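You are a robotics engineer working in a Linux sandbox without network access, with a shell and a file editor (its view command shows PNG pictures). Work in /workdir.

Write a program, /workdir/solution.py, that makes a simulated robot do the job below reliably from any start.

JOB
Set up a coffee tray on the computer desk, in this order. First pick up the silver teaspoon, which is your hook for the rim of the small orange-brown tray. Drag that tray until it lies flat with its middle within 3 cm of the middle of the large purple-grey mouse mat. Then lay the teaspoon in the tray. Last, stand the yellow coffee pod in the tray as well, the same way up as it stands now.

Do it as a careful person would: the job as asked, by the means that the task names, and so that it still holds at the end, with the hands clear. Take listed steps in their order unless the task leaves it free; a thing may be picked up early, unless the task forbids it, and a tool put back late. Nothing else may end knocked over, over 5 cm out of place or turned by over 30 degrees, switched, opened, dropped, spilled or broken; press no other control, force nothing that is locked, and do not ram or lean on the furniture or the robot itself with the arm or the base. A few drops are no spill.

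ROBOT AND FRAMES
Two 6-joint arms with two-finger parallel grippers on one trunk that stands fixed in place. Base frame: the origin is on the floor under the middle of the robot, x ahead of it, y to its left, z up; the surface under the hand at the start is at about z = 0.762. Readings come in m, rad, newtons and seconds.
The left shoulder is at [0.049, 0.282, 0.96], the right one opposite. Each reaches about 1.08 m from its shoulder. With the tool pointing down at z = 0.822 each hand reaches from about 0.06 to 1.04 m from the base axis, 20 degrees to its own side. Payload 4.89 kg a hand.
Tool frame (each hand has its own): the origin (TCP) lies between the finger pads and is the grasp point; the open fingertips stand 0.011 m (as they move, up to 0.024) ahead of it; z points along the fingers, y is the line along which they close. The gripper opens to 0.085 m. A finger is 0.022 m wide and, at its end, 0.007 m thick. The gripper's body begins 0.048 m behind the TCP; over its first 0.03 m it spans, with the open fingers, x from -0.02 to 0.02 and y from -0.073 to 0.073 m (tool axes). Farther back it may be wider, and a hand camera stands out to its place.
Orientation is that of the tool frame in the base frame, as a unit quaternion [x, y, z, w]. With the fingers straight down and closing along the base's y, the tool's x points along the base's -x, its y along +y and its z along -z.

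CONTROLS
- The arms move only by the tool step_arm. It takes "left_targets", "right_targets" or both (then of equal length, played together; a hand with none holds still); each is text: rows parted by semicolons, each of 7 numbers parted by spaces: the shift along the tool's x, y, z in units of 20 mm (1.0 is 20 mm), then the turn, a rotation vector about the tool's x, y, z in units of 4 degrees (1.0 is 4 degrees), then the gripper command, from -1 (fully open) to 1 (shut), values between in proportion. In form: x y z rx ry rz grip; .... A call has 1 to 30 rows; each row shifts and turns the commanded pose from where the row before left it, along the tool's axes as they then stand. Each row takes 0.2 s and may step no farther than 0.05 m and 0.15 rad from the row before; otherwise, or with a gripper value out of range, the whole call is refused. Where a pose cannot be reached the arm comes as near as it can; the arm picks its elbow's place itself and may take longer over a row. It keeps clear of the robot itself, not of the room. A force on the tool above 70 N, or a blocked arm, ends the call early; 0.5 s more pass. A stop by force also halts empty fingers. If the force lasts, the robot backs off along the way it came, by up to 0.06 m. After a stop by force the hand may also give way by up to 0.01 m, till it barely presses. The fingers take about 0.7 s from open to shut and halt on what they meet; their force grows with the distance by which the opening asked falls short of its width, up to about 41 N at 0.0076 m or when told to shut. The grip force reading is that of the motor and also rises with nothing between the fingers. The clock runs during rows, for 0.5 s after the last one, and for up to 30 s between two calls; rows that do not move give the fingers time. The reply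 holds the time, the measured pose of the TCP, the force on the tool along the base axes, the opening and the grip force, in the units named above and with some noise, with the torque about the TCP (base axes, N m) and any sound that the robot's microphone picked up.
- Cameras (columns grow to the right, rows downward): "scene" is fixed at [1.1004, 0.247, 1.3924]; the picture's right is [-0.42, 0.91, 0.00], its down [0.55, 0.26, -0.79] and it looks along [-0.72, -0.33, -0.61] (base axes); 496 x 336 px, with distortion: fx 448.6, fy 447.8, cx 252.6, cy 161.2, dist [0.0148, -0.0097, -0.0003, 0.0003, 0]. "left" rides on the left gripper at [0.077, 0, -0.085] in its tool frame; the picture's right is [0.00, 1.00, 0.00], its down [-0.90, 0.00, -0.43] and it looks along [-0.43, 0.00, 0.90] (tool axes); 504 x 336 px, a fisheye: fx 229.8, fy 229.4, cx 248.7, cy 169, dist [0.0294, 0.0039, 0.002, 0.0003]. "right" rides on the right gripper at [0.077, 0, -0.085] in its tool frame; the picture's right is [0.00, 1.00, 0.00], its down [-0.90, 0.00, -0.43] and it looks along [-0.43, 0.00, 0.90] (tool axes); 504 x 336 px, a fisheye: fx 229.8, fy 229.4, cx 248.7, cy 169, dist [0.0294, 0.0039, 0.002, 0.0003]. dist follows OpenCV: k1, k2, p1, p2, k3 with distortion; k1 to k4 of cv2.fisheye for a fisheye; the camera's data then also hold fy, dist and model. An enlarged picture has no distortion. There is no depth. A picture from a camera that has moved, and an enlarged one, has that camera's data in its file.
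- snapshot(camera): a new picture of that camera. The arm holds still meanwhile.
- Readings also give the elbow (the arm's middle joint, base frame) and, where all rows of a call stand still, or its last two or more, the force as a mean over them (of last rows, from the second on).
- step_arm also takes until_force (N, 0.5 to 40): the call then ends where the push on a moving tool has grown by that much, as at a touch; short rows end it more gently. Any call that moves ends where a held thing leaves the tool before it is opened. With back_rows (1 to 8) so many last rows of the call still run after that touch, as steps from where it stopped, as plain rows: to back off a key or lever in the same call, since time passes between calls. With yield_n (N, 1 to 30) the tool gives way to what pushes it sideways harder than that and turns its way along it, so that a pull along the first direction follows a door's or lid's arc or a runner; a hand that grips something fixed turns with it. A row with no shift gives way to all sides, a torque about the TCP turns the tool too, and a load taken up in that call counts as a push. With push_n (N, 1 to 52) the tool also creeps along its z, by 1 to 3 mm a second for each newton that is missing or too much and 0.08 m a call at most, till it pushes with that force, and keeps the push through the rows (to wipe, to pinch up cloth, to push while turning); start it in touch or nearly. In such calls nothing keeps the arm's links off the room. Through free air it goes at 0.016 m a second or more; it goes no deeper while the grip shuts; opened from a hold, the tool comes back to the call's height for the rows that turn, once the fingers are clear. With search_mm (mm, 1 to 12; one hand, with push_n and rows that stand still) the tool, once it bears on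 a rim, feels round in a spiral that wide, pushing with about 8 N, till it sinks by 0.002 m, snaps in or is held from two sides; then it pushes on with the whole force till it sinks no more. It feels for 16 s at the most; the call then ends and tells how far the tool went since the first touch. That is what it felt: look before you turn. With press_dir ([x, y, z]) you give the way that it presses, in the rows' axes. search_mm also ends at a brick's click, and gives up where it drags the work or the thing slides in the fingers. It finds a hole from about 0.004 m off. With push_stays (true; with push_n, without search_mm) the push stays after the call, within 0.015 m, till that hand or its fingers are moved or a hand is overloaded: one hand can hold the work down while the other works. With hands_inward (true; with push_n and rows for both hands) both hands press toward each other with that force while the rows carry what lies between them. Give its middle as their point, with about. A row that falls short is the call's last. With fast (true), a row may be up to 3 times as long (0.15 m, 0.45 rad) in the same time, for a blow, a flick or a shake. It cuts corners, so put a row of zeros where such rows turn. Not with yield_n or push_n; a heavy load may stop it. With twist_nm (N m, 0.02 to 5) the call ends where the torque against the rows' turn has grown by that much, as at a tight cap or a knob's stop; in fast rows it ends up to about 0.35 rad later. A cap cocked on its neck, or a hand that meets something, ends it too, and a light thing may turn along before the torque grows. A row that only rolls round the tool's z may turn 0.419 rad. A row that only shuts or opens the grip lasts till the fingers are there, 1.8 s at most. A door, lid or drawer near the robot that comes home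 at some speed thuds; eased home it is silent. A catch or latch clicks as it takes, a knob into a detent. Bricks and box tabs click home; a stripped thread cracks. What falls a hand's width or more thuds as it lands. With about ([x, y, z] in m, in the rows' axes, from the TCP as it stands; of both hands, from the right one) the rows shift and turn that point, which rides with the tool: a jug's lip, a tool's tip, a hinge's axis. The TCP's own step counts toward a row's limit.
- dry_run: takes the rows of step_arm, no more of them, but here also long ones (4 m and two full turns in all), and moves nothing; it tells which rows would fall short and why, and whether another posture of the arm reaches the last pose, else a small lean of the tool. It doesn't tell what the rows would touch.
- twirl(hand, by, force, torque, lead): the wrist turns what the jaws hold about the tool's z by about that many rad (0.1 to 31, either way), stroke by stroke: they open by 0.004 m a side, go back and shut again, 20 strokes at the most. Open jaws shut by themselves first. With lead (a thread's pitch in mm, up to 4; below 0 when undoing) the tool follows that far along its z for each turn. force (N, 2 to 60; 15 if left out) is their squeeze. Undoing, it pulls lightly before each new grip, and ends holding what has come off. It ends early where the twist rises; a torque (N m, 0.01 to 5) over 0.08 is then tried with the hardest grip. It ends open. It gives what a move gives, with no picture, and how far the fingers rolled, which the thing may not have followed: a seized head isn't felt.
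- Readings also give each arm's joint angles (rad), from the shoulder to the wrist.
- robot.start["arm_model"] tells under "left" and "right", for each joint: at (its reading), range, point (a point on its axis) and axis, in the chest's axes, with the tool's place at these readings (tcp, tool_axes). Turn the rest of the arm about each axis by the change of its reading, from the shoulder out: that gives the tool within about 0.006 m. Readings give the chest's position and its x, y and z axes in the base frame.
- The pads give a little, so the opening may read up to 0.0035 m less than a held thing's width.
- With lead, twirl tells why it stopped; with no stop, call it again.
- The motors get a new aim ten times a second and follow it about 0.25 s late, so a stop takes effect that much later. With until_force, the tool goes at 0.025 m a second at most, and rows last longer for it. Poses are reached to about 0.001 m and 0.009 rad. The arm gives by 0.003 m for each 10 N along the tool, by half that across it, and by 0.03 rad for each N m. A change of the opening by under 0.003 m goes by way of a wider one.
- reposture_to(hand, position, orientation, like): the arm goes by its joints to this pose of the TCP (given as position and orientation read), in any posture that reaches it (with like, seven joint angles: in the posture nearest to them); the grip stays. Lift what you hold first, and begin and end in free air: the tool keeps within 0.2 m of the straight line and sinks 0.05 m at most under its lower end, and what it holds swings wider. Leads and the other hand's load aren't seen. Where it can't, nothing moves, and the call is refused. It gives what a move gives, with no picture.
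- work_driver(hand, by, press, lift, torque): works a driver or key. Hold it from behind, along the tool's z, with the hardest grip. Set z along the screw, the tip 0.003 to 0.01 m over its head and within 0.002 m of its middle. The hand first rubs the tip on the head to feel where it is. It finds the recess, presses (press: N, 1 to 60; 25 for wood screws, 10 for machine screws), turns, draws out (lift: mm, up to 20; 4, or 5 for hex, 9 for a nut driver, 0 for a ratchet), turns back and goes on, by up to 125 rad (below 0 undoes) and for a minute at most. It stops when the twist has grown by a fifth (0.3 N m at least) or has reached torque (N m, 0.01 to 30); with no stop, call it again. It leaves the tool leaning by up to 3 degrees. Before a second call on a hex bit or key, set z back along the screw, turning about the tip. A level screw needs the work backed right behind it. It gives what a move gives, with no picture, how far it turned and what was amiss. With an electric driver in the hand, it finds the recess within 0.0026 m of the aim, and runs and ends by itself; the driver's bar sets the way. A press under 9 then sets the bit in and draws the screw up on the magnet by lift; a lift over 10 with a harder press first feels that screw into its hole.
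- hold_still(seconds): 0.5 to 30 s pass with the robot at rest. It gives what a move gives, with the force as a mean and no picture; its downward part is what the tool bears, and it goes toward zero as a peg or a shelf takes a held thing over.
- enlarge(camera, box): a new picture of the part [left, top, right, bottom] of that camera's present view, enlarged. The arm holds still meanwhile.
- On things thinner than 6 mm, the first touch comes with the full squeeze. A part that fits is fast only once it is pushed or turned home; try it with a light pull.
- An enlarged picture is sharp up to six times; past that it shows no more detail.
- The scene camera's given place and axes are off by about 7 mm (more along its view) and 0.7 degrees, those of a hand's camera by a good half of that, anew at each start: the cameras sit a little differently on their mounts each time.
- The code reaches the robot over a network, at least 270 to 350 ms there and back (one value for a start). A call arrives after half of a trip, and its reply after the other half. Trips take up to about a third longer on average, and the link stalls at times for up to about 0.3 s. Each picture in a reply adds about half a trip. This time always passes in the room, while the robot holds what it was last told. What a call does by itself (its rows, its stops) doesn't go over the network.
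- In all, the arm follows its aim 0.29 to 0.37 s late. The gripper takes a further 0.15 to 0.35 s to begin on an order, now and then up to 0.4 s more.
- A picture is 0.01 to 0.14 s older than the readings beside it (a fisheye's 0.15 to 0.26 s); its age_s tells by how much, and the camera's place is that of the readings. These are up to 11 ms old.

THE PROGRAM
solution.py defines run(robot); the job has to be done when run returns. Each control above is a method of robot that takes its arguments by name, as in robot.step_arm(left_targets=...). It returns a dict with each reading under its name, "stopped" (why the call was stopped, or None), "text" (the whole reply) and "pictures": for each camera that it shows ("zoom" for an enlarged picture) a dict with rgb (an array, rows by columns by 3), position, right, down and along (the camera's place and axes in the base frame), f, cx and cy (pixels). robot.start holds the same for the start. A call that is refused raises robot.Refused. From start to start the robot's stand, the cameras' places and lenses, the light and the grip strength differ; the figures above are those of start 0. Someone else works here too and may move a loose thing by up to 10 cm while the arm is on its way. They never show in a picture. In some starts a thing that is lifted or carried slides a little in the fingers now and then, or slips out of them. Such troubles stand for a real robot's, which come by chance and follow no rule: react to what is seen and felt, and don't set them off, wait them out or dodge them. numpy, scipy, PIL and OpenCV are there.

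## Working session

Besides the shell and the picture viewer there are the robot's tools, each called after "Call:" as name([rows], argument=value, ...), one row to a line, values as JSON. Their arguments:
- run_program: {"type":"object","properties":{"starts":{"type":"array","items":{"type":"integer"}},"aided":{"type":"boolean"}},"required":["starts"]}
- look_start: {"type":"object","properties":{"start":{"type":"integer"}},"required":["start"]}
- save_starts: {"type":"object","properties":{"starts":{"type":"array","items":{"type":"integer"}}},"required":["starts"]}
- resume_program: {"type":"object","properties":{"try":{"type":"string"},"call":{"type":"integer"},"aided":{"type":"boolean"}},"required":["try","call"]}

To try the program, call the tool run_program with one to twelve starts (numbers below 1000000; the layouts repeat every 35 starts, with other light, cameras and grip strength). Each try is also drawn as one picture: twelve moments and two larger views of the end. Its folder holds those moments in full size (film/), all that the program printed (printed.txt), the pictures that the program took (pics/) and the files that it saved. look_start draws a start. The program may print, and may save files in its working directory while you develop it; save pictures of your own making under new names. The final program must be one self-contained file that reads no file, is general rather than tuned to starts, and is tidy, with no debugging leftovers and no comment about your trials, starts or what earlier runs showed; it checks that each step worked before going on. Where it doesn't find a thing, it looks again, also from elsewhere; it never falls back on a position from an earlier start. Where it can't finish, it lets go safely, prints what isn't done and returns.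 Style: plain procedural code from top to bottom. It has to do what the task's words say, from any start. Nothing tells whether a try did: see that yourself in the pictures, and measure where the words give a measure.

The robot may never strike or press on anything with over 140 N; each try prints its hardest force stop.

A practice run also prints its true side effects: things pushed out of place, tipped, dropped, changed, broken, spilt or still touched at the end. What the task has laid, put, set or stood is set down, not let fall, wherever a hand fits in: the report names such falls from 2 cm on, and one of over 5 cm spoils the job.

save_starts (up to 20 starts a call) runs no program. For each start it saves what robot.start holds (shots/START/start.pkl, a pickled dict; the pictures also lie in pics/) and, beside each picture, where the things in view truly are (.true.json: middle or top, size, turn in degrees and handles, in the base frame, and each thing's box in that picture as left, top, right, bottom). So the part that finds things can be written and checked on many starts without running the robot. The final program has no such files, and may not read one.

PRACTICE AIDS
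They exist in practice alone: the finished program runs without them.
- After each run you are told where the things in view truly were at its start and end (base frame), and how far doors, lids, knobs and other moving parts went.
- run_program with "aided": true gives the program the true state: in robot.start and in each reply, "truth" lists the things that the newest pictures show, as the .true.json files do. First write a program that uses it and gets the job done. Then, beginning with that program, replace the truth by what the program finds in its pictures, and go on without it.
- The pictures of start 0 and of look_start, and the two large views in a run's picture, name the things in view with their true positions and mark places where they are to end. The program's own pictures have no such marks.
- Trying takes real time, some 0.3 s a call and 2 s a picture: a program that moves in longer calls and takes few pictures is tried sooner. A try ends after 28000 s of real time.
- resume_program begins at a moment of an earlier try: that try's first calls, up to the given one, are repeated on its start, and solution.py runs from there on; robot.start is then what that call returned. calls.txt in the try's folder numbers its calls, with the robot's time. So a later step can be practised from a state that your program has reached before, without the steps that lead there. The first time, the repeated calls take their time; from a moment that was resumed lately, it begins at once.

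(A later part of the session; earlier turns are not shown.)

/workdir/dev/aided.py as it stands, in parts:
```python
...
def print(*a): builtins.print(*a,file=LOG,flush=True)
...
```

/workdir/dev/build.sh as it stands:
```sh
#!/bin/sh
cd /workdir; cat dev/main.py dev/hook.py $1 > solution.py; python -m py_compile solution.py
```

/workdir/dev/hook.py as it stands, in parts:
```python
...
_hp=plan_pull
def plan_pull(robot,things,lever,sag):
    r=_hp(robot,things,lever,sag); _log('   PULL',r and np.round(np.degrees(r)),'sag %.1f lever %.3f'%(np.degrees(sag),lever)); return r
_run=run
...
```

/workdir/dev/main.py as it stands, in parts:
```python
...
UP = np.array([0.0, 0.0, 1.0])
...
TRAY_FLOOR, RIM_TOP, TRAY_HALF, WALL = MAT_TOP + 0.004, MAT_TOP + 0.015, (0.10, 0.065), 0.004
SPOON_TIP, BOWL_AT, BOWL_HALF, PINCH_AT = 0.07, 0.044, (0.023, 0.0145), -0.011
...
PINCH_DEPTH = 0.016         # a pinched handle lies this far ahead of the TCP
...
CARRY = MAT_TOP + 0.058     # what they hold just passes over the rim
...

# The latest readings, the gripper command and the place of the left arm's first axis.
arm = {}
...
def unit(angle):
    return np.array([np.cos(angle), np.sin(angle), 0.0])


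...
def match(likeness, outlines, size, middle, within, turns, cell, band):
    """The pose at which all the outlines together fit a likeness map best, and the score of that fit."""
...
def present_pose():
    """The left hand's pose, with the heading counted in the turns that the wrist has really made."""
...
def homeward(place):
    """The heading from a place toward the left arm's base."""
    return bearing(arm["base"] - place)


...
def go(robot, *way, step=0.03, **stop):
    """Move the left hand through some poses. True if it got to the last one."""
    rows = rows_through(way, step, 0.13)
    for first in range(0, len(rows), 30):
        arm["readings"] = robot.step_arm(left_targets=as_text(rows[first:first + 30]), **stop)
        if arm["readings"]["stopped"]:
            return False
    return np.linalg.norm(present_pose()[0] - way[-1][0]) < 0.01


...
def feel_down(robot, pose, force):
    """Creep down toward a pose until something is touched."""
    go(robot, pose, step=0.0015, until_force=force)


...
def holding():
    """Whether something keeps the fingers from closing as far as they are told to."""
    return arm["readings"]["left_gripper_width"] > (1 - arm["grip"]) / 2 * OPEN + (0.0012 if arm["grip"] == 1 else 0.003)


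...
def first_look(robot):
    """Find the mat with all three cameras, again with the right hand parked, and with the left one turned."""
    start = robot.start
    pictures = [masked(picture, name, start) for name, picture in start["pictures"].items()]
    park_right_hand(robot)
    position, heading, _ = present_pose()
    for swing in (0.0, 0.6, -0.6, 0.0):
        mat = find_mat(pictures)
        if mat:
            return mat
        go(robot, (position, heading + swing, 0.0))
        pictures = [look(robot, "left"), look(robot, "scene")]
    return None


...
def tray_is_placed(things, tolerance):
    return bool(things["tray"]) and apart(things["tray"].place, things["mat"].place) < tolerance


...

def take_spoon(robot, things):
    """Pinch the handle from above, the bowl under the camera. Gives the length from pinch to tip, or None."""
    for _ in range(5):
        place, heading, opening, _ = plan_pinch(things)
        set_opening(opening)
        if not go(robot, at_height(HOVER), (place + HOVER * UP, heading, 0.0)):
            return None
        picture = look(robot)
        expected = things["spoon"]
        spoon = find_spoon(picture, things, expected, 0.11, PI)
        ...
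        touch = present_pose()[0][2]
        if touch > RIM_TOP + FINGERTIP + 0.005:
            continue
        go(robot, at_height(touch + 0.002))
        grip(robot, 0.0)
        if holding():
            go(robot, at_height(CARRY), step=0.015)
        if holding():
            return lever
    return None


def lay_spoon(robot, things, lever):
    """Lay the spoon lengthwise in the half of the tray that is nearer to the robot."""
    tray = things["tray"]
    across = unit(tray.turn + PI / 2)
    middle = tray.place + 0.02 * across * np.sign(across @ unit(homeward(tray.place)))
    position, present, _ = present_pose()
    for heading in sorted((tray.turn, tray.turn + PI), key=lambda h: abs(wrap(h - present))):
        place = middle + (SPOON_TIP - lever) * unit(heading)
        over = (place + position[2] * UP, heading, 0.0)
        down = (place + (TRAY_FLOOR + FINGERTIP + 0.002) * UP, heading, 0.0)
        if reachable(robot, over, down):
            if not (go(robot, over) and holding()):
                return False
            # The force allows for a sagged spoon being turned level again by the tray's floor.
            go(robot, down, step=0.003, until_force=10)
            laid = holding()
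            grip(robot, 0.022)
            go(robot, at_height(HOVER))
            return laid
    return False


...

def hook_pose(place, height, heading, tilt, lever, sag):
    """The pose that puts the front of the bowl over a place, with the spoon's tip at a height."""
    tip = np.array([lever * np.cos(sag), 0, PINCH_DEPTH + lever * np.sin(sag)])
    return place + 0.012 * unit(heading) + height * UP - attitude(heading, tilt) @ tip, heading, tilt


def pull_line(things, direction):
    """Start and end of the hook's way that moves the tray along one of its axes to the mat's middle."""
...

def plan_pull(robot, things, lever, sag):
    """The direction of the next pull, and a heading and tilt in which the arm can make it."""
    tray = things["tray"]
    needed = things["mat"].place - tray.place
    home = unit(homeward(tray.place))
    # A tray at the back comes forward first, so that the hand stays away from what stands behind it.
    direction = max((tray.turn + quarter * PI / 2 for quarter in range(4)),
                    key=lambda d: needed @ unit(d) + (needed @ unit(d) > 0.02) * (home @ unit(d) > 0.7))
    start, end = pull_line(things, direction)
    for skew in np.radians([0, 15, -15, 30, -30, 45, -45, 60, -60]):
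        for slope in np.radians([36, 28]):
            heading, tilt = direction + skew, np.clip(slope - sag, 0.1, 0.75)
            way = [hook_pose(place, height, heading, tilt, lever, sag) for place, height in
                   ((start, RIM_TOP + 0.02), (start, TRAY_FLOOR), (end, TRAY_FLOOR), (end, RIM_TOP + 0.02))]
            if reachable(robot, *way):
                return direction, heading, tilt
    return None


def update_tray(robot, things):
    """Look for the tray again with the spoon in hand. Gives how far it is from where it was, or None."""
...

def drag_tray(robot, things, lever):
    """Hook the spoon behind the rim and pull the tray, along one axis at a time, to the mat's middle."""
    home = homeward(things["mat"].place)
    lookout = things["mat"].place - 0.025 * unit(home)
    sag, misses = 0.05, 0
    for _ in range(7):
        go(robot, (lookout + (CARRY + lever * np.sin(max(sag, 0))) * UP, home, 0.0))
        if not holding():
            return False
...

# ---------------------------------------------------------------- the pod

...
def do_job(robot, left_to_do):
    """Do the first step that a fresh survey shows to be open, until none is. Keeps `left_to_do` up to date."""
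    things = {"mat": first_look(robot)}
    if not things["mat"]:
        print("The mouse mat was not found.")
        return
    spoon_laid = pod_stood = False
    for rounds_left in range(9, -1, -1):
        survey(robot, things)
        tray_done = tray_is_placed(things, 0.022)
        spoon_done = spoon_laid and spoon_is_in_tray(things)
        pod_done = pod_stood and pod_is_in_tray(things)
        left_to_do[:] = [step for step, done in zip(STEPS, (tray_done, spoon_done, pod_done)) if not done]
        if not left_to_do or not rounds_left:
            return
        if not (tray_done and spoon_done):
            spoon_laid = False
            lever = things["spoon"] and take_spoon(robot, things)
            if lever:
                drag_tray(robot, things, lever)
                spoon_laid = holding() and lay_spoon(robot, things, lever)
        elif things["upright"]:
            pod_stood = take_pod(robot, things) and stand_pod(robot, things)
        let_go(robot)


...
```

```bash
cd /workdir; ls runs | tail -5; cut -c1-200 runs/010_start1/log.txt; echo ======; cut -c1-220 runs/010_start5/log.txt | sed -n '8,150p'
```

```text
008_start0
009_start0
010_start0
010_start1
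010_start5
      TRUE spoon [0.35, 0.21, 0.772] 0.0 0 
      TRUE tray [0.525, 0.32, 0.772] -90.0 0 
      TRUE mat [0.415, 0.374, 0.763] -89.0 0 
      TRUE pod [0.31, 0.535, 0.784] -90.0 0 
park_right_hand 4s [0.412 0.499 1.056] h180 t-0 F [-0.1, -0.7, -0.4] w0.0852 0.0 
   d-1 mat OK [0.416 0.374] -89 s 0.87 err [1. 0.] 0.3
survey 7s [0.39  0.378 1.061] h173 t-0 F [0.2, -0.2, -0.2] w0.0852 0.0 
   d00 mat OK [0.414 0.376] -89 s 1.54 err [-1.  2.] 0.1
   d00 tray OK [0.52  0.322] -90 s 1.50 err [-5.  2.] -0.2
   d00 spoon OK [0.356 0.209] -1 s 0.34 err [ 6. -1.] -0.9
   d00 pod OK [0.308 0.533] 0 s 0.74 err [-2. -2.] -0.0
take_spoon 17s [0.348 0.216 0.86 ] h6 t-0 F [-0.2, 0.1, 0.2] w0.0335 0.1 
take_spoon 18s [0.347 0.209 0.86 ] h-1 t-0 F [1.2, -0.1, -0.3] w0.0335 0.1 
   d01 spoon OK [0.348 0.209] 2 s 0.50 err [-2. -1.] 1.9
take_spoon 22s [0.336 0.209 0.804] h2 t0 F [-0.6, -0.4, 0.2] w0.0335 0.0 
   d02 spoon OK [0.349 0.209] 2 s 0.46 err [-1. -1.] 2.0
take_spoon 26s [0.337 0.208 0.788] h2 t-0 F [0.0, -0.4, 0.5] w0.0335 0.1 ["stopped in row 12 (left hand): the force on the tool changed by as much as was asked; the commanded pose now lies on the row'
take_spoon 28s [0.336 0.209 0.79 ] h2 t-0 F [-0.1, -0.1, 1.3] w0.0335 0.1 
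take_spoon 29s [0.336 0.21  0.79 ] h2 t-0 F [0.1, -0.6, 0.0] w0.0071 20.7 
take_spoon 31s [0.336 0.208 0.822] h2 t-0 F [0.5, -0.3, -0.5] w0.0071 20.8 
drag_tray 37s [0.438 0.372 0.827] h173 t-0 F [-1.0, 0.5, -0.6] w0.0071 21.0 
      TRUE spoon [0.424, 0.374, 0.81] 172.0 2 in hand c [14. -0. 17.] handle [-6.  0. 17.]
   d03 tray OK [0.522 0.32 ] -91 s 0.60 err [-3.  1.] -1.1
   dry no: left hand would fall short: row 3, 4 (row 3: the arm would meet the robot's body; short by 0.037 m and 0.0 rad
   PULL [179. 179.  25.] sag 2.9 lever 0.081
drag_tray 40s [0.546 0.321 0.854] h179 t25 F [-0.8, -0.1, 0.2] w0.0071 21.2 
      TRUE spoon [0.541, 0.321, 0.832] 178.0 26 in hand c [14.  0. 18.] handle [-6.  0. 18.]
   d04 tray OK [0.523 0.32 ] -90 s 1.34 err [-2.  1.] -0.5
drag_tray 48s [0.551 0.322 0.81 ] h179 t25 F [0.2, 0.9, 1.4] w0.0071 20.9 
drag_tray 54s [0.425 0.318 0.813] h179 t25 F [1.4, -0.5, 0.2] w0.0071 20.8 
drag_tray 56s [0.432 0.318 0.841] h179 t25 F [0.3, 0.6, 0.1] w0.0071 20.1 
      TRUE spoon [0.425, 0.318, 0.822] 179.0 19 in hand c [14. -0. 15.] handle [-6.  0. 17.]
      TRUE tray [0.414, 0.321, 0.772] -92.0 0 
   d05 tray OK [0.412 0.32 ] -92 s 1.35 err [-2. -1.] 0.1
drag_tray 58s [0.44  0.373 0.822] h173 t0 F [-0.9, -0.2, 0.3] w0.0071 20.0 
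      TRUE spoon [0.426, 0.375, 0.808] 172.0 6 in hand c [14.  0. 14.] handle [-5. -0. 18.]
   d06 tray OK [0.412 0.322] -91 s 1.23 err [-2.  1.] 0.7
   PULL [89. 89. 42.] sag -6.1 lever 0.081
drag_tray 63s [0.413 0.344 0.859] h89 t42 F [0.4, -0.7, -0.7] w0.0071 21.1 
      TRUE spoon [0.413, 0.344, 0.839] 88.0 37 in hand c [14. -0. 15.] handle [-6. -0. 18.]
   d07 tray OK [0.414 0.324] -92 s 1.09 err [-0.  3.] 0.4
drag_tray 70s [0.416 0.343 0.82 ] h89 t42 F [-0.1, -0.4, 0.5] w0.0071 20.5 
drag_tray 74s [0.416 0.412 0.824] h89 t42 F [0.9, -0.8, 0.4] w0.0071 20.5 
drag_tray 76s [0.416 0.404 0.852] h89 t42 F [-0.6, 0.4, 0.0] w0.0071 20.8 
      TRUE spoon [0.416, 0.405, 0.833] 88.0 32 in hand c [13.  0. 13.] handle [-6. -0. 17.]
      TRUE tray [0.416, 0.377, 0.772] -92.0 0 
   d08 tray OK [0.415 0.378] -92 s 1.12 err [-1.  1.] -0.0
drag_tray 80s [0.439 0.373 0.823] h173 t-0 F [-0.1, 0.0, -0.6] w0.0071 20.6 
      TRUE spoon [0.426, 0.375, 0.81] 173.0 11 in hand c [13.  0. 13.] handle [-6. -0. 17.]
   d09 tray OK [0.414 0.378] -92 s 1.01 err [-2.  1.] 0.1
lay_spoon 85s [0.394 0.367 0.824] h88 t0 F [0.6, 0.8, -0.3] w0.0071 21.5 
lay_spoon 88s [0.394 0.367 0.794] h88 t-0 F [0.0, -0.2, 1.5] w0.0071 20.7 
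lay_spoon 90s [0.395 0.367 0.794] h88 t-0 F [0.9, 0.2, 1.0] w0.0220 0.1 
lay_spoon 91s [0.395 0.368 0.859] h88 t-0 F [-0.1, 0.2, -0.3] w0.0220 0.0 
let_go 92s [0.396 0.368 0.86 ] h88 t-0 F [0.5, -0.7, -0.5] w0.0220 0.0 
survey 98s [0.386 0.381 1.062] h173 t0 F [-0.3, -0.2, -0.3] w0.0853 0.0 
      TRUE spoon [0.395, 0.38, 0.776] 88.0 0 
   d10 mat OK [0.412 0.376] -89 s 1.57 err [-3.  1.] 0.3
   d10 tray OK [0.412 0.379] -92 s 1.55 err [-4.  2.] -0.2
   d10 spoon OK [0.395 0.386] 89 s 0.45 err [0. 6.] 1.1
   d10 pod OK [0.307 0.534] 0 s 0.75 err [-3. -1.] -0.0
take_pod 104s [0.304 0.532 0.878] h173 t0 F [0.5, 0.5, 0.3] w0.0853 0.1 
   d11 pod OK [0.307 0.535] 0 s 0.86 err [-3.  0.] -0.0
take_pod 109s [0.309 0.536 0.804] h173 t-0 F [-1.0, -0.4, 0.2] w0.0853 0.1 
   d12 pod OK [0.306 0.535] 0 s 0.76 err [-4.  0.] -0.0
take_pod 112s [0.31  0.536 0.804] h173 t-0 F [-0.3, 0.6, -0.2] w0.0473 12.5 
take_pod 113s [0.309 0.535 0.828] h173 t-1 F [0.1, 0.7, 0.0] w0.0473 11.8 
stand_pod 116s [0.438 0.389 0.829] h173 t0 F [-0.2, -0.5, 0.1] w0.0473 12.5 
      TRUE pod [0.439, 0.388, 0.81] -90.0 0 
   d13 tray OK [0.415 0.378] -92 s 0.98 err [-1.  1.] -0.0
stand_pod 121s [0.436 0.389 0.808] h173 t0 F [0.4, 0.3, -0.6] w0.0473 12.2 ["stopped in row 17 (left hand): the force on the tool changed by as much as was asked; the commanded pose now lies on the ro
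stand_pod 123s [0.436 0.389 0.807] h173 t0 F [0.6, 0.1, -0.6] w0.0684 0.1 
stand_pod 125s [0.435 0.391 0.881] h173 t0 F [0.7, -1.0, -0.3] w0.0684 0.1 
let_go 126s [0.435 0.391 0.88 ] h173 t0 F [0.0, -0.5, -0.1] w0.0683 0.0 
survey 129s [0.385 0.38  1.059] h173 t0 F [0.1, -0.2, -0.2] w0.0855 0.0 
      TRUE pod [0.436, 0.389, 0.788] -90.0 0 
   d14 mat OK [0.412 0.376] -89 s 1.56 err [-3.  1.] 0.1
   d14 tray OK [0.412 0.379] -92 s 1.55 err [-4.  2.] 0.2
   d14 spoon OK [0.396 0.38 ] 87 s 0.34 err [1. 0.] -1.4
   d14 pod OK [0.433 0.39 ] 0 s 0.64 err [-3.  1.] -0.0
======
   d00 mat OK [0.591 0.008] 46 s 1.88 err [-2.  1.] 0.1
   d00 tray OK [ 0.63  -0.106] 45 s 1.36 err [-3.  3.] -0.2
   d00 spoon OK [ 0.434 -0.07 ] -49 s 0.32 err [ 3. -6.] -3.6
   d00 pod OK [0.628 0.194] 0 s 0.71 err [-5. -1.] -0.0
take_spoon 15s [ 0.425 -0.062  0.862] h311 t-0 F [1.2, 1.2, -0.6] w0.0343 0.1 
   d01 spoon OK [ 0.432 -0.064] -43 s 0.49 err [1. 0.] 2.0
take_spoon 20s [ 0.43  -0.054  0.803] h313 t0 F [-0.1, -0.6, -0.5] w0.0343 0.1 
   d02 spoon OK [ 0.433 -0.064] -44 s 0.42 err [2. 0.] 1.0
take_spoon 24s [ 0.426 -0.055  0.788] h313 t0 F [-0.4, -0.7, 0.9] w0.0343 0.1 ["stopped in row 14 (left hand): the force on the tool changed by as much as was asked; the commanded pose now lies on the row's line, as far 
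take_spoon 25s [ 0.426 -0.055  0.79 ] h313 t0 F [-0.4, -0.8, -0.4] w0.0343 0.0 
take_spoon 27s [ 0.426 -0.055  0.79 ] h313 t-0 F [0.4, 0.5, -0.1] w0.0073 27.3 
take_spoon 28s [ 0.427 -0.054  0.822] h313 t-0 F [-0.2, 0.5, 0.6] w0.0073 27.4 
drag_tray 31s [ 0.476 -0.041  0.825] h266 t0 F [0.6, 0.4, -0.6] w0.0001 22.9 ['stopped in row 8 (left hand): the held thing left the tool; the commanded pose is now the measured one']
let_go 32s [ 0.475 -0.042  0.862] h266 t0 F [0.6, 1.0, 0.7] w0.0001 22.5 
survey 38s [0.573 0.022 1.058] h142 t0 F [-0.2, -0.3, 0.0] w0.0848 0.1 
      TRUE spoon [0.447, -0.05, 0.772] -66.0 5 
   d03 mat OK [0.591 0.008] 46 s 1.82 err [-2.  1.] 0.3
   d03 tray OK [ 0.63  -0.106] 45 s 1.36 err [-3.  3.] -0.1
   d03 spoon OK [ 0.442 -0.044] -64 s 0.32 err [-5.  6.] 1.6
   d03 pod OK [0.627 0.194] 0 s 0.71 err [-6. -1.] -0.0
take_spoon 47s [ 0.434 -0.033  0.86 ] h296 t0 F [-0.2, 0.3, -0.5] w0.0343 0.0 
   d04 spoon OK [ 0.447 -0.051] -65 s 0.48 err [ 0. -1.] 0.8
take_spoon 51s [ 0.444 -0.042  0.806] h295 t0 F [0.1, -1.0, 0.8] w0.0343 0.0 
   d05 spoon OK [ 0.448 -0.051] -67 s 0.43 err [ 1. -1.] -0.8
take_spoon 55s [ 0.441 -0.041  0.788] h295 t-0 F [0.1, -0.7, 0.1] w0.0343 0.2 ["stopped in row 13 (left hand): the force on the tool changed by as much as was asked; the commanded pose now lies on the row's line, as far 
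take_spoon 56s [ 0.441 -0.041  0.79 ] h295 t-0 F [0.7, -0.3, 0.1] w0.0343 0.0 
take_spoon 58s [ 0.441 -0.041  0.79 ] h295 t-0 F [0.0, -0.3, -0.1] w0.0071 27.3 
take_spoon 60s [ 0.443 -0.04   0.823] h295 t-0 F [0.4, 0.2, -0.4] w0.0071 27.6 
drag_tray 64s [ 0.596 -0.011  0.828] h154 t0 F [-0.2, -0.2, -0.4] w0.0000 22.5 ['stopped in row 21 (left hand): the held thing left the tool; the commanded pose is now the measured one']
let_go 66s [ 0.596 -0.01   0.859] h154 t0 F [-0.6, -0.1, -0.5] w0.0000 22.5 
survey 69s [0.574 0.022 1.058] h142 t0 F [0.8, 0.0, 0.1] w0.0853 0.1 
      TRUE spoon [0.562, -0.017, 0.772] -175.0 5 
   d06 mat OK [0.591 0.008] 46 s 1.87 err [-2.  1.] 0.4
   d06 tray OK [ 0.63  -0.106] 45 s 1.37 err [-3.  3.] -0.0
   d06 spoon OK [ 0.557 -0.009] 181 s 0.28 err [-5.  8.] -3.7
   d06 pod OK [0.628 0.194] 0 s 0.72 err [-5. -1.] -0.0
take_spoon 75s [ 0.567 -0.007  0.862] h181 t-0 F [0.1, -0.6, 0.4] w0.0339 0.0 
   d07 spoon OK [ 0.554 -0.01 ] 181 s 0.31 err [-8.  7.] -3.8
take_spoon 79s [ 0.565 -0.012  0.805] h181 t-0 F [0.0, -0.4, 0.4] w0.0339 0.0 
   d08 spoon OK [ 0.559 -0.017] 185 s 0.26 err [-3. -0.] 0.4
take_spoon 83s [ 0.565 -0.01   0.788] h181 t-0 F [0.5, -1.3, 0.6] w0.0339 0.1 ["stopped in row 13 (left hand): the force on the tool changed by as much as was asked; the commanded pose now lies on the row's line, as far 
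take_spoon 84s [ 0.564 -0.01   0.789] h181 t-0 F [-0.3, 0.3, 0.3] w0.0339 0.2 
take_spoon 86s [ 0.564 -0.01   0.789] h181 t-0 F [0.2, 0.3, 0.6] w0.0033 22.5 
take_spoon 88s [ 0.565 -0.009  0.824] h181 t-0 F [-0.5, -0.1, -1.7] w0.0033 22.9 
drag_tray 90s [ 0.61  -0.006  0.828] h142 t-0 F [-0.8, -0.1, -0.7] w0.0033 22.8 
      TRUE spoon [0.607, -0.007, 0.814] 151.0 91 in hand c [ 2. -2. 14.] handle [-18.   0.  15.]
   d09 tray OK [ 0.63  -0.108] 45 s 0.70 err [-3.  1.] -0.4
   PULL [135. 135.  33.] sag 2.9 lever 0.081
drag_tray 92s [ 0.642 -0.12   0.859] h135 t33 F [-0.8, 0.3, -1.0] w0.0033 22.5 
      TRUE spoon [0.644, -0.126, 0.847] 145.0 96 in hand c [ 2. -2. 13.] handle [-17.  -0.  15.]
   d10 tray OK [ 0.63  -0.108] 45 s 1.16 err [-3.  1.] 0.2
drag_tray 99s [ 0.642 -0.12   0.821] h135 t33 F [-0.1, -0.2, -1.3] w0.0033 22.5 
drag_tray 106s [ 0.552 -0.033  0.825] h135 t33 F [0.8, -0.9, 0.1] w0.0027 23.0 
drag_tray 108s [ 0.556 -0.038  0.852] h135 t33 F [0.8, -0.1, 0.2] w0.0031 22.6 
      TRUE spoon [0.559, -0.044, 0.84] 145.0 96 in hand c [ 1. -3. 14.] handle [-17.  -0.  15.]
      TRUE tray [0.555, -0.043, 0.772] -146.0 0 
   d11 tray OK [ 0.552 -0.042] 34 s 1.43 err [-3.  1.] -0.4
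drag_tray 110s [ 0.611 -0.008  0.823] h142 t0 F [-0.7, 1.1, -0.2] w0.0031 22.9 
      TRUE spoon [0.608, -0.009, 0.809] 151.0 91 in hand c [ 2. -3. 14.] handle [-17.   0.  16.]
   d12 tray OK [ 0.554 -0.043] 34 s 1.25 err [-1. -0.] -0.2
   PULL [124. 124.  41.] sag -4.8 lever 0.081
drag_tray 113s [ 0.56  -0.056  0.859] h124 t40 F [0.4, -0.1, -0.5] w0.0031 22.7 
      TRUE spoon [0.562, -0.063, 0.847] 135.0 97 in hand c [ 2. -2. 14.] handle [-17.   1.  16.]
   d13 tray OK [ 0.552 -0.042] 34 s 0.98 err [-3.  1.] -0.1
drag_tray 120s [ 0.562 -0.053  0.824] h124 t41 F [-0.8, -0.2, 0.2] w0.0031 22.5 ["stopped in row 26 (left hand): the force on the tool changed by as much as was asked; the commanded pose now lies on the row's line, as fa
drag_tray 123s [ 0.54  -0.023  0.827] h124 t41 F [-0.6, -1.3, -1.1] w0.0031 22.3 
drag_tray 124s [ 0.543 -0.029  0.854] h124 t41 F [0.2, 0.6, 0.2] w0.0031 22.9 
      TRUE spoon [0.545, -0.037, 0.843] 134.0 96 in hand c [ 2. -3. 14.] handle [-18.  -0.  16.]
      TRUE tray [0.547, -0.032, 0.772] -148.0 0 
   d14 tray OK [ 0.544 -0.03 ] 33 s 1.31 err [-3.  2.] 0.5
drag_tray 127s [ 0.612 -0.006  0.824] h142 t0 F [0.8, 0.3, -0.4] w0.0031 22.5 
      TRUE spoon [0.609, -0.007, 0.81] 151.0 91 in hand c [ 1. -3. 14.] handle [-17.  -1.  16.]
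   d15 tray OK [ 0.544 -0.031] 33 s 1.21 err [-3.  1.] 1.1
   PULL [33. 33. 43.] sag -8.8 lever 0.081
drag_tray 132s [ 0.561 -0.022  0.856] h33 t43 F [0.0, -0.2, -0.8] w0.0031 22.4 
      TRUE spoon [0.553, -0.024, 0.845] 44.0 97 in hand c [ 2. -3. 14.] handle [-17.  -0.  15.]
   d16 tray OK [ 0.55  -0.028] 33 s 1.11 err [3. 4.] 0.8
drag_tray 139s [ 0.568 -0.017  0.826] h33 t43 F [1.2, 0.6, -0.7] w0.0031 22.6 ["stopped in row 25 (left hand): the force on the tool changed by as much as was asked; the commanded pose now lies on the row's line, as far 
drag_tray 143s [0.627 0.023 0.828] h33 t43 F [-1.6, 0.4, 0.3] w0.0031 22.1 
drag_tray 145s [0.622 0.017 0.856] h33 t43 F [-0.4, 0.1, 0.7] w0.0031 22.1 
      TRUE spoon [0.614, 0.015, 0.845] 44.0 96 in hand c [ 2. -2. 13.] handle [-18.   0.  16.]
      TRUE tray [0.586, -0.003, 0.772] -150.0 0 
   d17 tray OK [ 0.588 -0.001] 30 s 1.29 err [2. 2.] 0.3
drag_tray 149s [ 0.609 -0.005  0.823] h142 t0 F [-0.1, -0.2, 0.0] w0.0031 22.3 
      TRUE spoon [0.606, -0.006, 0.81] 151.0 91 in hand c [ 2. -3. 13.] handle [-17.   0.  15.]
   d18 tray OK [ 0.583 -0.003] 30 s 1.16 err [-3.  0.] 0.5
   PULL [30. 30. 43.] sag -9.4 lever 0.081
drag_tray 155s [0.6   0.005 0.856] h31 t43 F [0.2, -0.6, -0.8] w0.0031 22.5 
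      TRUE spoon [0.592, 0.004, 0.844] 42.0 97 in hand c [ 2. -3. 14.] handle [-17.  -1.  15.]
   d19 tray OK [0.589 0.   ] 30 s 0.98 err [3. 3.] 0.1
drag_tray 161s [0.607 0.01  0.825] h31 t43 F [0.8, -0.2, -0.9] w0.0031 22.2 ["stopped in row 25 (left hand): the force on the tool changed by as much as was asked; the commanded pose now lies on the row's line, as far al
drag_tray 164s [0.628 0.022 0.828] h31 t43 F [-1.5, -1.3, -0.4] w0.0031 23.2 
drag_tray 165s [0.622 0.017 0.857] h31 t43 F [-0.2, 0.3, -0.8] w0.0000 22.0 
let_go 166s [0.622 0.017 0.857] h31 t43 F [-0.9, -0.7, -0.4] w0.0000 22.5 ['stopped in row 1 (left hand): the held thing left the tool; the commanded pose is now the measured one']
survey 172s [0.57  0.022 1.061] h142 t0 F [0.7, -0.3, 0.4] w0.0851 0.1 
      TRUE spoon [0.591, 0.016, 0.776] 43.0 18 
   d20 mat OK [0.591 0.008] 46 s 1.85 err [-2.  1.] 0.2
   d20 tray OK [0.585 0.   ] 30 s 1.57 err [-3.  2.] 0.0
   d20 spoon OK [0.591 0.018] 41 s 0.34 err [0. 2.] -1.7
   d20 pod OK [0.628 0.195] 0 s 0.71 err [-5.  0.] -0.0
take_spoon 179s [0.583 0.012 0.859] h41 t0 F [-0.8, -0.1, 0.5] w0.0337 0.1 
   d21 spoon OK [0.596 0.02 ] 43 s 0.43 err [5. 4.] -0.1
take_spoon 184s [0.588 0.013 0.805] h43 t0 F [0.1, -0.6, 0.1] w0.0337 0.0 
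   d22 spoon OK [0.593 0.015] 40 s 0.29 err [ 2. -1.] -3.5
take_spoon 187s [0.588 0.013 0.792] h43 t0 F [0.0, 0.3, 0.6] w0.0337 0.1 ["stopped in row 11 (left hand): the force on the tool changed by as much as was asked; the commanded pose now lies on the row's line, as far along
take_spoon 188s [0.588 0.013 0.793] h43 t0 F [0.4, 0.5, -0.6] w0.0337 0.2 
take_spoon 190s [0.588 0.013 0.793] h43 t0 F [0.4, -0.2, 0.0] w0.0066 26.4 
take_spoon 191s [0.587 0.013 0.824] h43 t0 F [-0.2, -0.2, 0.0] w0.0000 11.0 
take_spoon 193s [0.589 0.011 0.86 ] h43 t0 F [-0.1, 0.0, 0.3] w0.0340 0.1 
      TRUE spoon [0.585, 0.015, 0.776] 52.0 13 
   d23 spoon OK [0.586 0.019] 54 s 0.41 err [1. 4.] 2.5
take_spoon 196s [0.579 0.011 0.86 ] h54 t-0 F [-0.5, 0.6, 0.2] w0.0340 0.1 
   d24 spoon OK [0.587 0.02 ] 54 s 0.43 err [2. 5.] 2.3
take_spoon 200s [0.582 0.011 0.804] h54 t-0 F [0.6, 1.0, 1.5] w0.0340 0.1 
   d25 spoon OK [0.588 0.025] 59 s 0.27 err [ 3. 10.] 6.5
take_spoon 203s [0.581 0.012 0.792] h54 t-0 F [-0.3, 0.1, 1.8] w0.0340 0.2 ["stopped in row 11 (left hand): the force on the tool changed by as much as was asked; the commanded pose now lies on the row's line, as far alo
take_spoon 204s [0.582 0.011 0.794] h54 t0 F [0.5, 0.0, 0.5] w0.0340 0.2 
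take_spoon 206s [0.582 0.011 0.794] h54 t0 F [0.6, -1.1, 0.0] w0.0068 27.1 
take_spoon 208s [0.58  0.012 0.824] h54 t0 F [-0.9, 0.2, 0.5] w0.0068 26.6 
drag_tray 211s [ 0.611 -0.007  0.826] h142 t-0 F [0.1, 0.7, 0.7] w0.0068 26.1 
      TRUE spoon [0.608, -0.004, 0.808] 140.0 13 in hand c [ 5.  0. 18.] handle [-15.   0.  18.]
   d26 tray OK [ 0.585 -0.001] 31 s 1.12 err [-3.  1.] 0.7
lay_spoon 215s [0.584 0.02  0.826] h211 t0 F [0.5, -0.2, 0.0] w0.0068 27.3 
lay_spoon 218s [0.584 0.023 0.796] h210 t0 F [0.6, -0.4, -0.5] w0.0068 26.8 
lay_spoon 220s [0.584 0.023 0.796] h210 t0 F [-0.1, -0.8, -0.5] w0.0222 0.1 
lay_spoon 221s [0.586 0.022 0.86 ] h210 t0 F [-0.2, -0.1, 0.2] w0.0222 0.0 
let_go 222s [0.585 0.022 0.86 ] h210 t0 F [-1.0, 0.0, 0.1] w0.0222 0.0 
survey 227s [0.57  0.022 1.06 ] h142 t0 F [0.4, 0.6, -0.3] w0.0850 0.1 
      TRUE spoon [0.579, 0.021, 0.776] -152.0 13 
   d27 mat OK [0.591 0.008] 46 s 1.85 err [-2.  1.] 0.3
   d27 tray OK [0.585 0.   ] 30 s 1.56 err [-3.  2.] 0.1
   d27 spoon OK [0.573 0.015] 212 s 0.33 err [-6. -6.] 4.4
   d27 pod OK [0.628 0.194] 0 s 0.72 err [-5. -1.] -0.0
take_pod 233s [0.629 0.196 0.882] h142 t0 F [0.3, 0.9, -0.5] w0.0850 0.0 
   d28 pod OK [0.629 0.196] 0 s 0.91 err [-4.  1.] -0.0
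take_pod 238s [0.63  0.197 0.8  ] h142 t-0 F [-0.7, -0.4, -0.1] w0.0850 0.1 
   d29 pod OK [0.629 0.196] 0 s 0.74 err [-4.  1.] -0.0
take_pod 240s [0.63  0.196 0.801] h142 t-0 F [0.2, -0.2, 0.3] w0.0472 22.1 
take_pod 242s [0.629 0.197 0.828] h142 t-0 F [0.2, -0.3, 0.4] w0.0472 3.0 
stand_pod 245s [ 0.606 -0.014  0.829] h142 t0 F [-0.7, 0.0, -0.4] w0.0472 21.5 
      TRUE pod [0.609, -0.017, 0.813] -135.0 1 
   d30 tray OK [ 0.585 -0.001] 31 s 1.12 err [-3.  1.] 0.8
stand_pod 250s [ 0.612 -0.009  0.805] h142 t-0 F [-0.8, -1.0, 0.1] w0.0472 21.8 ["stopped in row 19 (left hand): the force on the tool changed by as much as was asked; the commanded pose now lies on the row's line, as fa
```

```bash
cd /workdir && python - <<'E'
s=open('dev/main.py').read()
def rep(a,b,n=1):
    global s
    assert s.count(a)>=1,a
    s=s.replace(a,b)
rep("# The latest readings, the gripper command and the place of the left arm's first axis.","# The latest readings, the gripper command, the place of the left arm's first axis and,\n# of a held spoon, the length from pinch to tip (lever) and how far it dips in the fingers (sag).")
rep('''    """Pinch the handle from above, the bowl under the camera. Gives the length from pinch to tip, or None."""''','''    """Pinch the handle from above, with the bowl under the camera, and lift the spoon."""''')
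a=s.index('def take_spoon'); b=s.index('def lay_spoon')
t=s[a:b].replace('return None','return False').replace('return lever','arm.update(lever=lever, sag=0.03)\n            return True')
s=s[:a]+t+s[b:]
rep('def lay_spoon(robot, things, lever)','def lay_spoon(robot, things)')
rep('(SPOON_TIP - lever) * unit(heading)','(SPOON_TIP - arm["lever"]) * unit(heading)')
rep('def hook_pose(place, height, heading, tilt, lever, sag)','def hook_pose(place, height, heading, tilt)')
rep('    tip = np.array([lever * np.cos(sag), 0, PINCH_DEPTH + lever * np.sin(sag)])','    tip = arm["lever"] * np.array([np.cos(arm["sag"]), 0, np.sin(arm["sag"])]) + [0, 0, PINCH_DEPTH]')
rep('def plan_pull(robot, things, lever, sag)','def plan_pull(robot, things)')
rep('np.clip(slope - sag, 0.1, 0.75)','np.clip(slope - arm["sag"], 0.1, 0.75)')
rep('heading, tilt, lever, sag) for place','heading, tilt) for place')
a=s.index('def drag_tray'); b=s.index('# ---------------------------------------------------------------- the pod')
s=s[:a]+'''def pull_tray(robot, things, direction, heading, tilt):
    """Lower the spoon's tip into the tray, pull the rim along and lift the tip out again."""
    start, end = pull_line(things, direction)
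    # The spoon may have turned in the fingers: meeting the tray's floor settles where its tip is.
    feel_down(robot, hook_pose(start, TRAY_FLOOR - 0.005, heading, tilt), 2.5)
    drop = present_pose()[0][2] - PINCH_DEPTH * np.cos(tilt) - TRAY_FLOOR
    arm["sag"] = np.arcsin(np.clip(drop / arm["lever"], 0, 1)) - tilt
    if holding():
        way = [hook_pose(place, TRAY_FLOOR + 0.003, heading, tilt) for place in (start, end)]
        go(robot, *way, step=0.005, until_force=12)
    if holding():
        back = present_pose()[0] - 0.008 * unit(direction)
        go(robot, (back, heading, tilt), (back + 0.025 * UP, heading, tilt), step=0.01)


def drag_tray(robot, things):
    """Pull the tray, along one of its axes at a time, until it is seen at the mat's middle."""
    goal = things["mat"].place
    home = homeward(goal)
    misses = 0
    for _ in range(8):
        height = CARRY + arm["lever"] * np.sin(max(arm["sag"], 0))
        go(robot, (goal - 0.025 * unit(home) + height * UP, home, 0.0))
        if not holding():
            return
        update_tray(robot, things)
        plan = not tray_is_placed(things, 0.012) and misses < 2 and plan_pull(robot, things)
        if not plan:
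            return
        direction, heading, tilt = plan
        go(robot, hook_pose(pull_line(things, direction)[0], RIM_TOP + 0.018, heading, tilt))
        if not holding():
            return
        moved = update_tray(robot, things)
        if moved is None or moved > 0.018:
            continue
        wanted = (goal - things["tray"].place) @ unit(direction)
        pull_tray(robot, things, direction, heading, tilt)
        if not holding():
            return
        update_tray(robot, things)
        short = (goal - things["tray"].place) @ unit(direction)
        # A pull that ends a little off shows how far the tip really stands from the fingers.
        if abs(short) < 0.022:
            arm["lever"] = np.clip(arm["lever"] - short, 0.05, 0.12)
        elif short > 0.7 * wanted:
            misses += 1


'''+s[b:]
rep('''            lever = things["spoon"] and take_spoon(robot, things)
            if lever:
                drag_tray(robot, things, lever)
                spoon_laid = holding() and lay_spoon(robot, things, lever)''','''            if things["spoon"] and take_spoon(robot, things):
                drag_tray(robot, things)
                spoon_laid = holding() and lay_spoon(robot, things)''')
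rep('range(9, -1, -1)','range(16, -1, -1)')
open('dev/main.py','w').write(s)
h=open('dev/hook.py').read()
h=h.replace("def plan_pull(robot,things,lever,sag):","def plan_pull(robot,things):").replace("_hp(robot,things,lever,sag)","_hp(robot,things)").replace("(np.degrees(sag),lever)","(np.degrees(arm['sag']),arm['lever'])")
open('dev/hook.py','w').write(h)
E
cat > dev/summ.py <<'E'
import sys,re,glob,numpy as np
for f in sorted(sum((glob.glob('runs/%s*/log.txt'%a) for a in sys.argv[1:]),[]),key=lambda f:(f[:8],int(re.search(r'start(\d+)',f)[1]))):
    L=open(f).read().split('\n'); ev=[]; w0=None; T={}; worst={}; low={}
    for l in L:
        m=re.match(r'(\w+) (\d+)s .* w([\d.]+) ',l)
        if m:
            who,w=m[1],float(m[3])
            if w0 is not None:
                if 0.0012<w0<0.012 and w<0.0012: ev.append('SLIP@'+who)
                elif 0.044<w0<0.052 and w<0.043: ev.append('PODSLIP@'+who)
                elif w0>0.015 and w<0.0012: ev.append('EMPTY')
                elif w0>0.015 and w<0.0045: ev.append('flipgrip')
                elif w0>0.015 and w<0.012: ev.append('grip')
                elif 0.0045<w0<0.012 and 0.0012<w<0.0045: ev.append('flip@'+who)
                elif w0>0.08 and 0.035<w<0.055 and who=='take_pod': ev.append('pod')
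            w0=w
            if who=='survey' and (not ev or ev[-1]!='S'): ev.append('S')
            if 'leant' in l or 'blocked' in l or 'above 70' in l: ev.append('!!'+l[l.find("['"):][:60])
            if 'thud' in l: ev.append('thud')
        if 'PULL' in l: ev.append('P'+('None' if 'None' in l else ''))
        m=re.match(r'\s+TRUE (\w+) \[(.*?)\] (\S+) (\S+)',l)
        if m: T[m[1]]=(np.array(eval(m[2])),float(m[3]),float(m[4]))
        m=re.match(r'\s+d(\S+) (\w+) (OK|NONE) .* s ([\d.]+)(?: err \[\s*(\S+)\s+(\S+)\s*\] (\S+))?',l)
        if m:
            if m[3]=='NONE': ev.append('no-%s(d%s %s)'%(m[2],m[1],m[4]))
            else:
                low[m[2]]=min(low.get(m[2],9),float(m[4]))
                if m[5]:
                    e=np.hypot(float(m[5]),float(m[6]))
                    if e>worst.get(m[2],(0,))[0]: worst[m[2]]=(e,m[1])
    fin=''
    if len(T)==4: fin='off %.0fmm turn %.0f spoon tilt %.0f pod z %.3f tilt %.0f'%(1000*np.hypot(*(T['tray'][0]-T['mat'][0])[:2]),(T['tray'][1]-T['mat'][1]+90)%180-90,T['spoon'][2],T['pod'][0][2],T['pod'][2])
    print(f[5:-8],' '.join(ev),'\n     ',fin,'|',' '.join('%s %.0f@d%s/%.2f'%(k,*v,low[k]) for k,v in worst.items()))
E
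dev/build.sh; python dev/summ.py 010
```

```text
010_start0 S no-spoon(d02 0.02) grip P P S pod S 
      off 5mm turn 0 spoon tilt 5 pod z 0.788 tilt 0 | mat 4@d00/0.99 tray 7@d06/0.63 spoon 11@d00/0.33 pod 4@d15/0.50
010_start1 S grip P P S pod S 
      off 3mm turn -3 spoon tilt 0 pod z 0.788 tilt 0 | mat 3@d10/0.87 tray 5@d00/0.60 spoon 6@d00/0.34 pod 4@d12/0.64
010_start5 S grip SLIP@drag_tray S grip SLIP@drag_tray S flipgrip P P P P SLIP@drag_tray S grip SLIP@take_spoon grip S pod S 
      off 12mm turn -16 spoon tilt 13 pod z 0.788 tilt 0 | mat 2@d-1/1.27 tray 5@d16/0.70 spoon 18@d31/0.25 pod 6@d03/0.61
```

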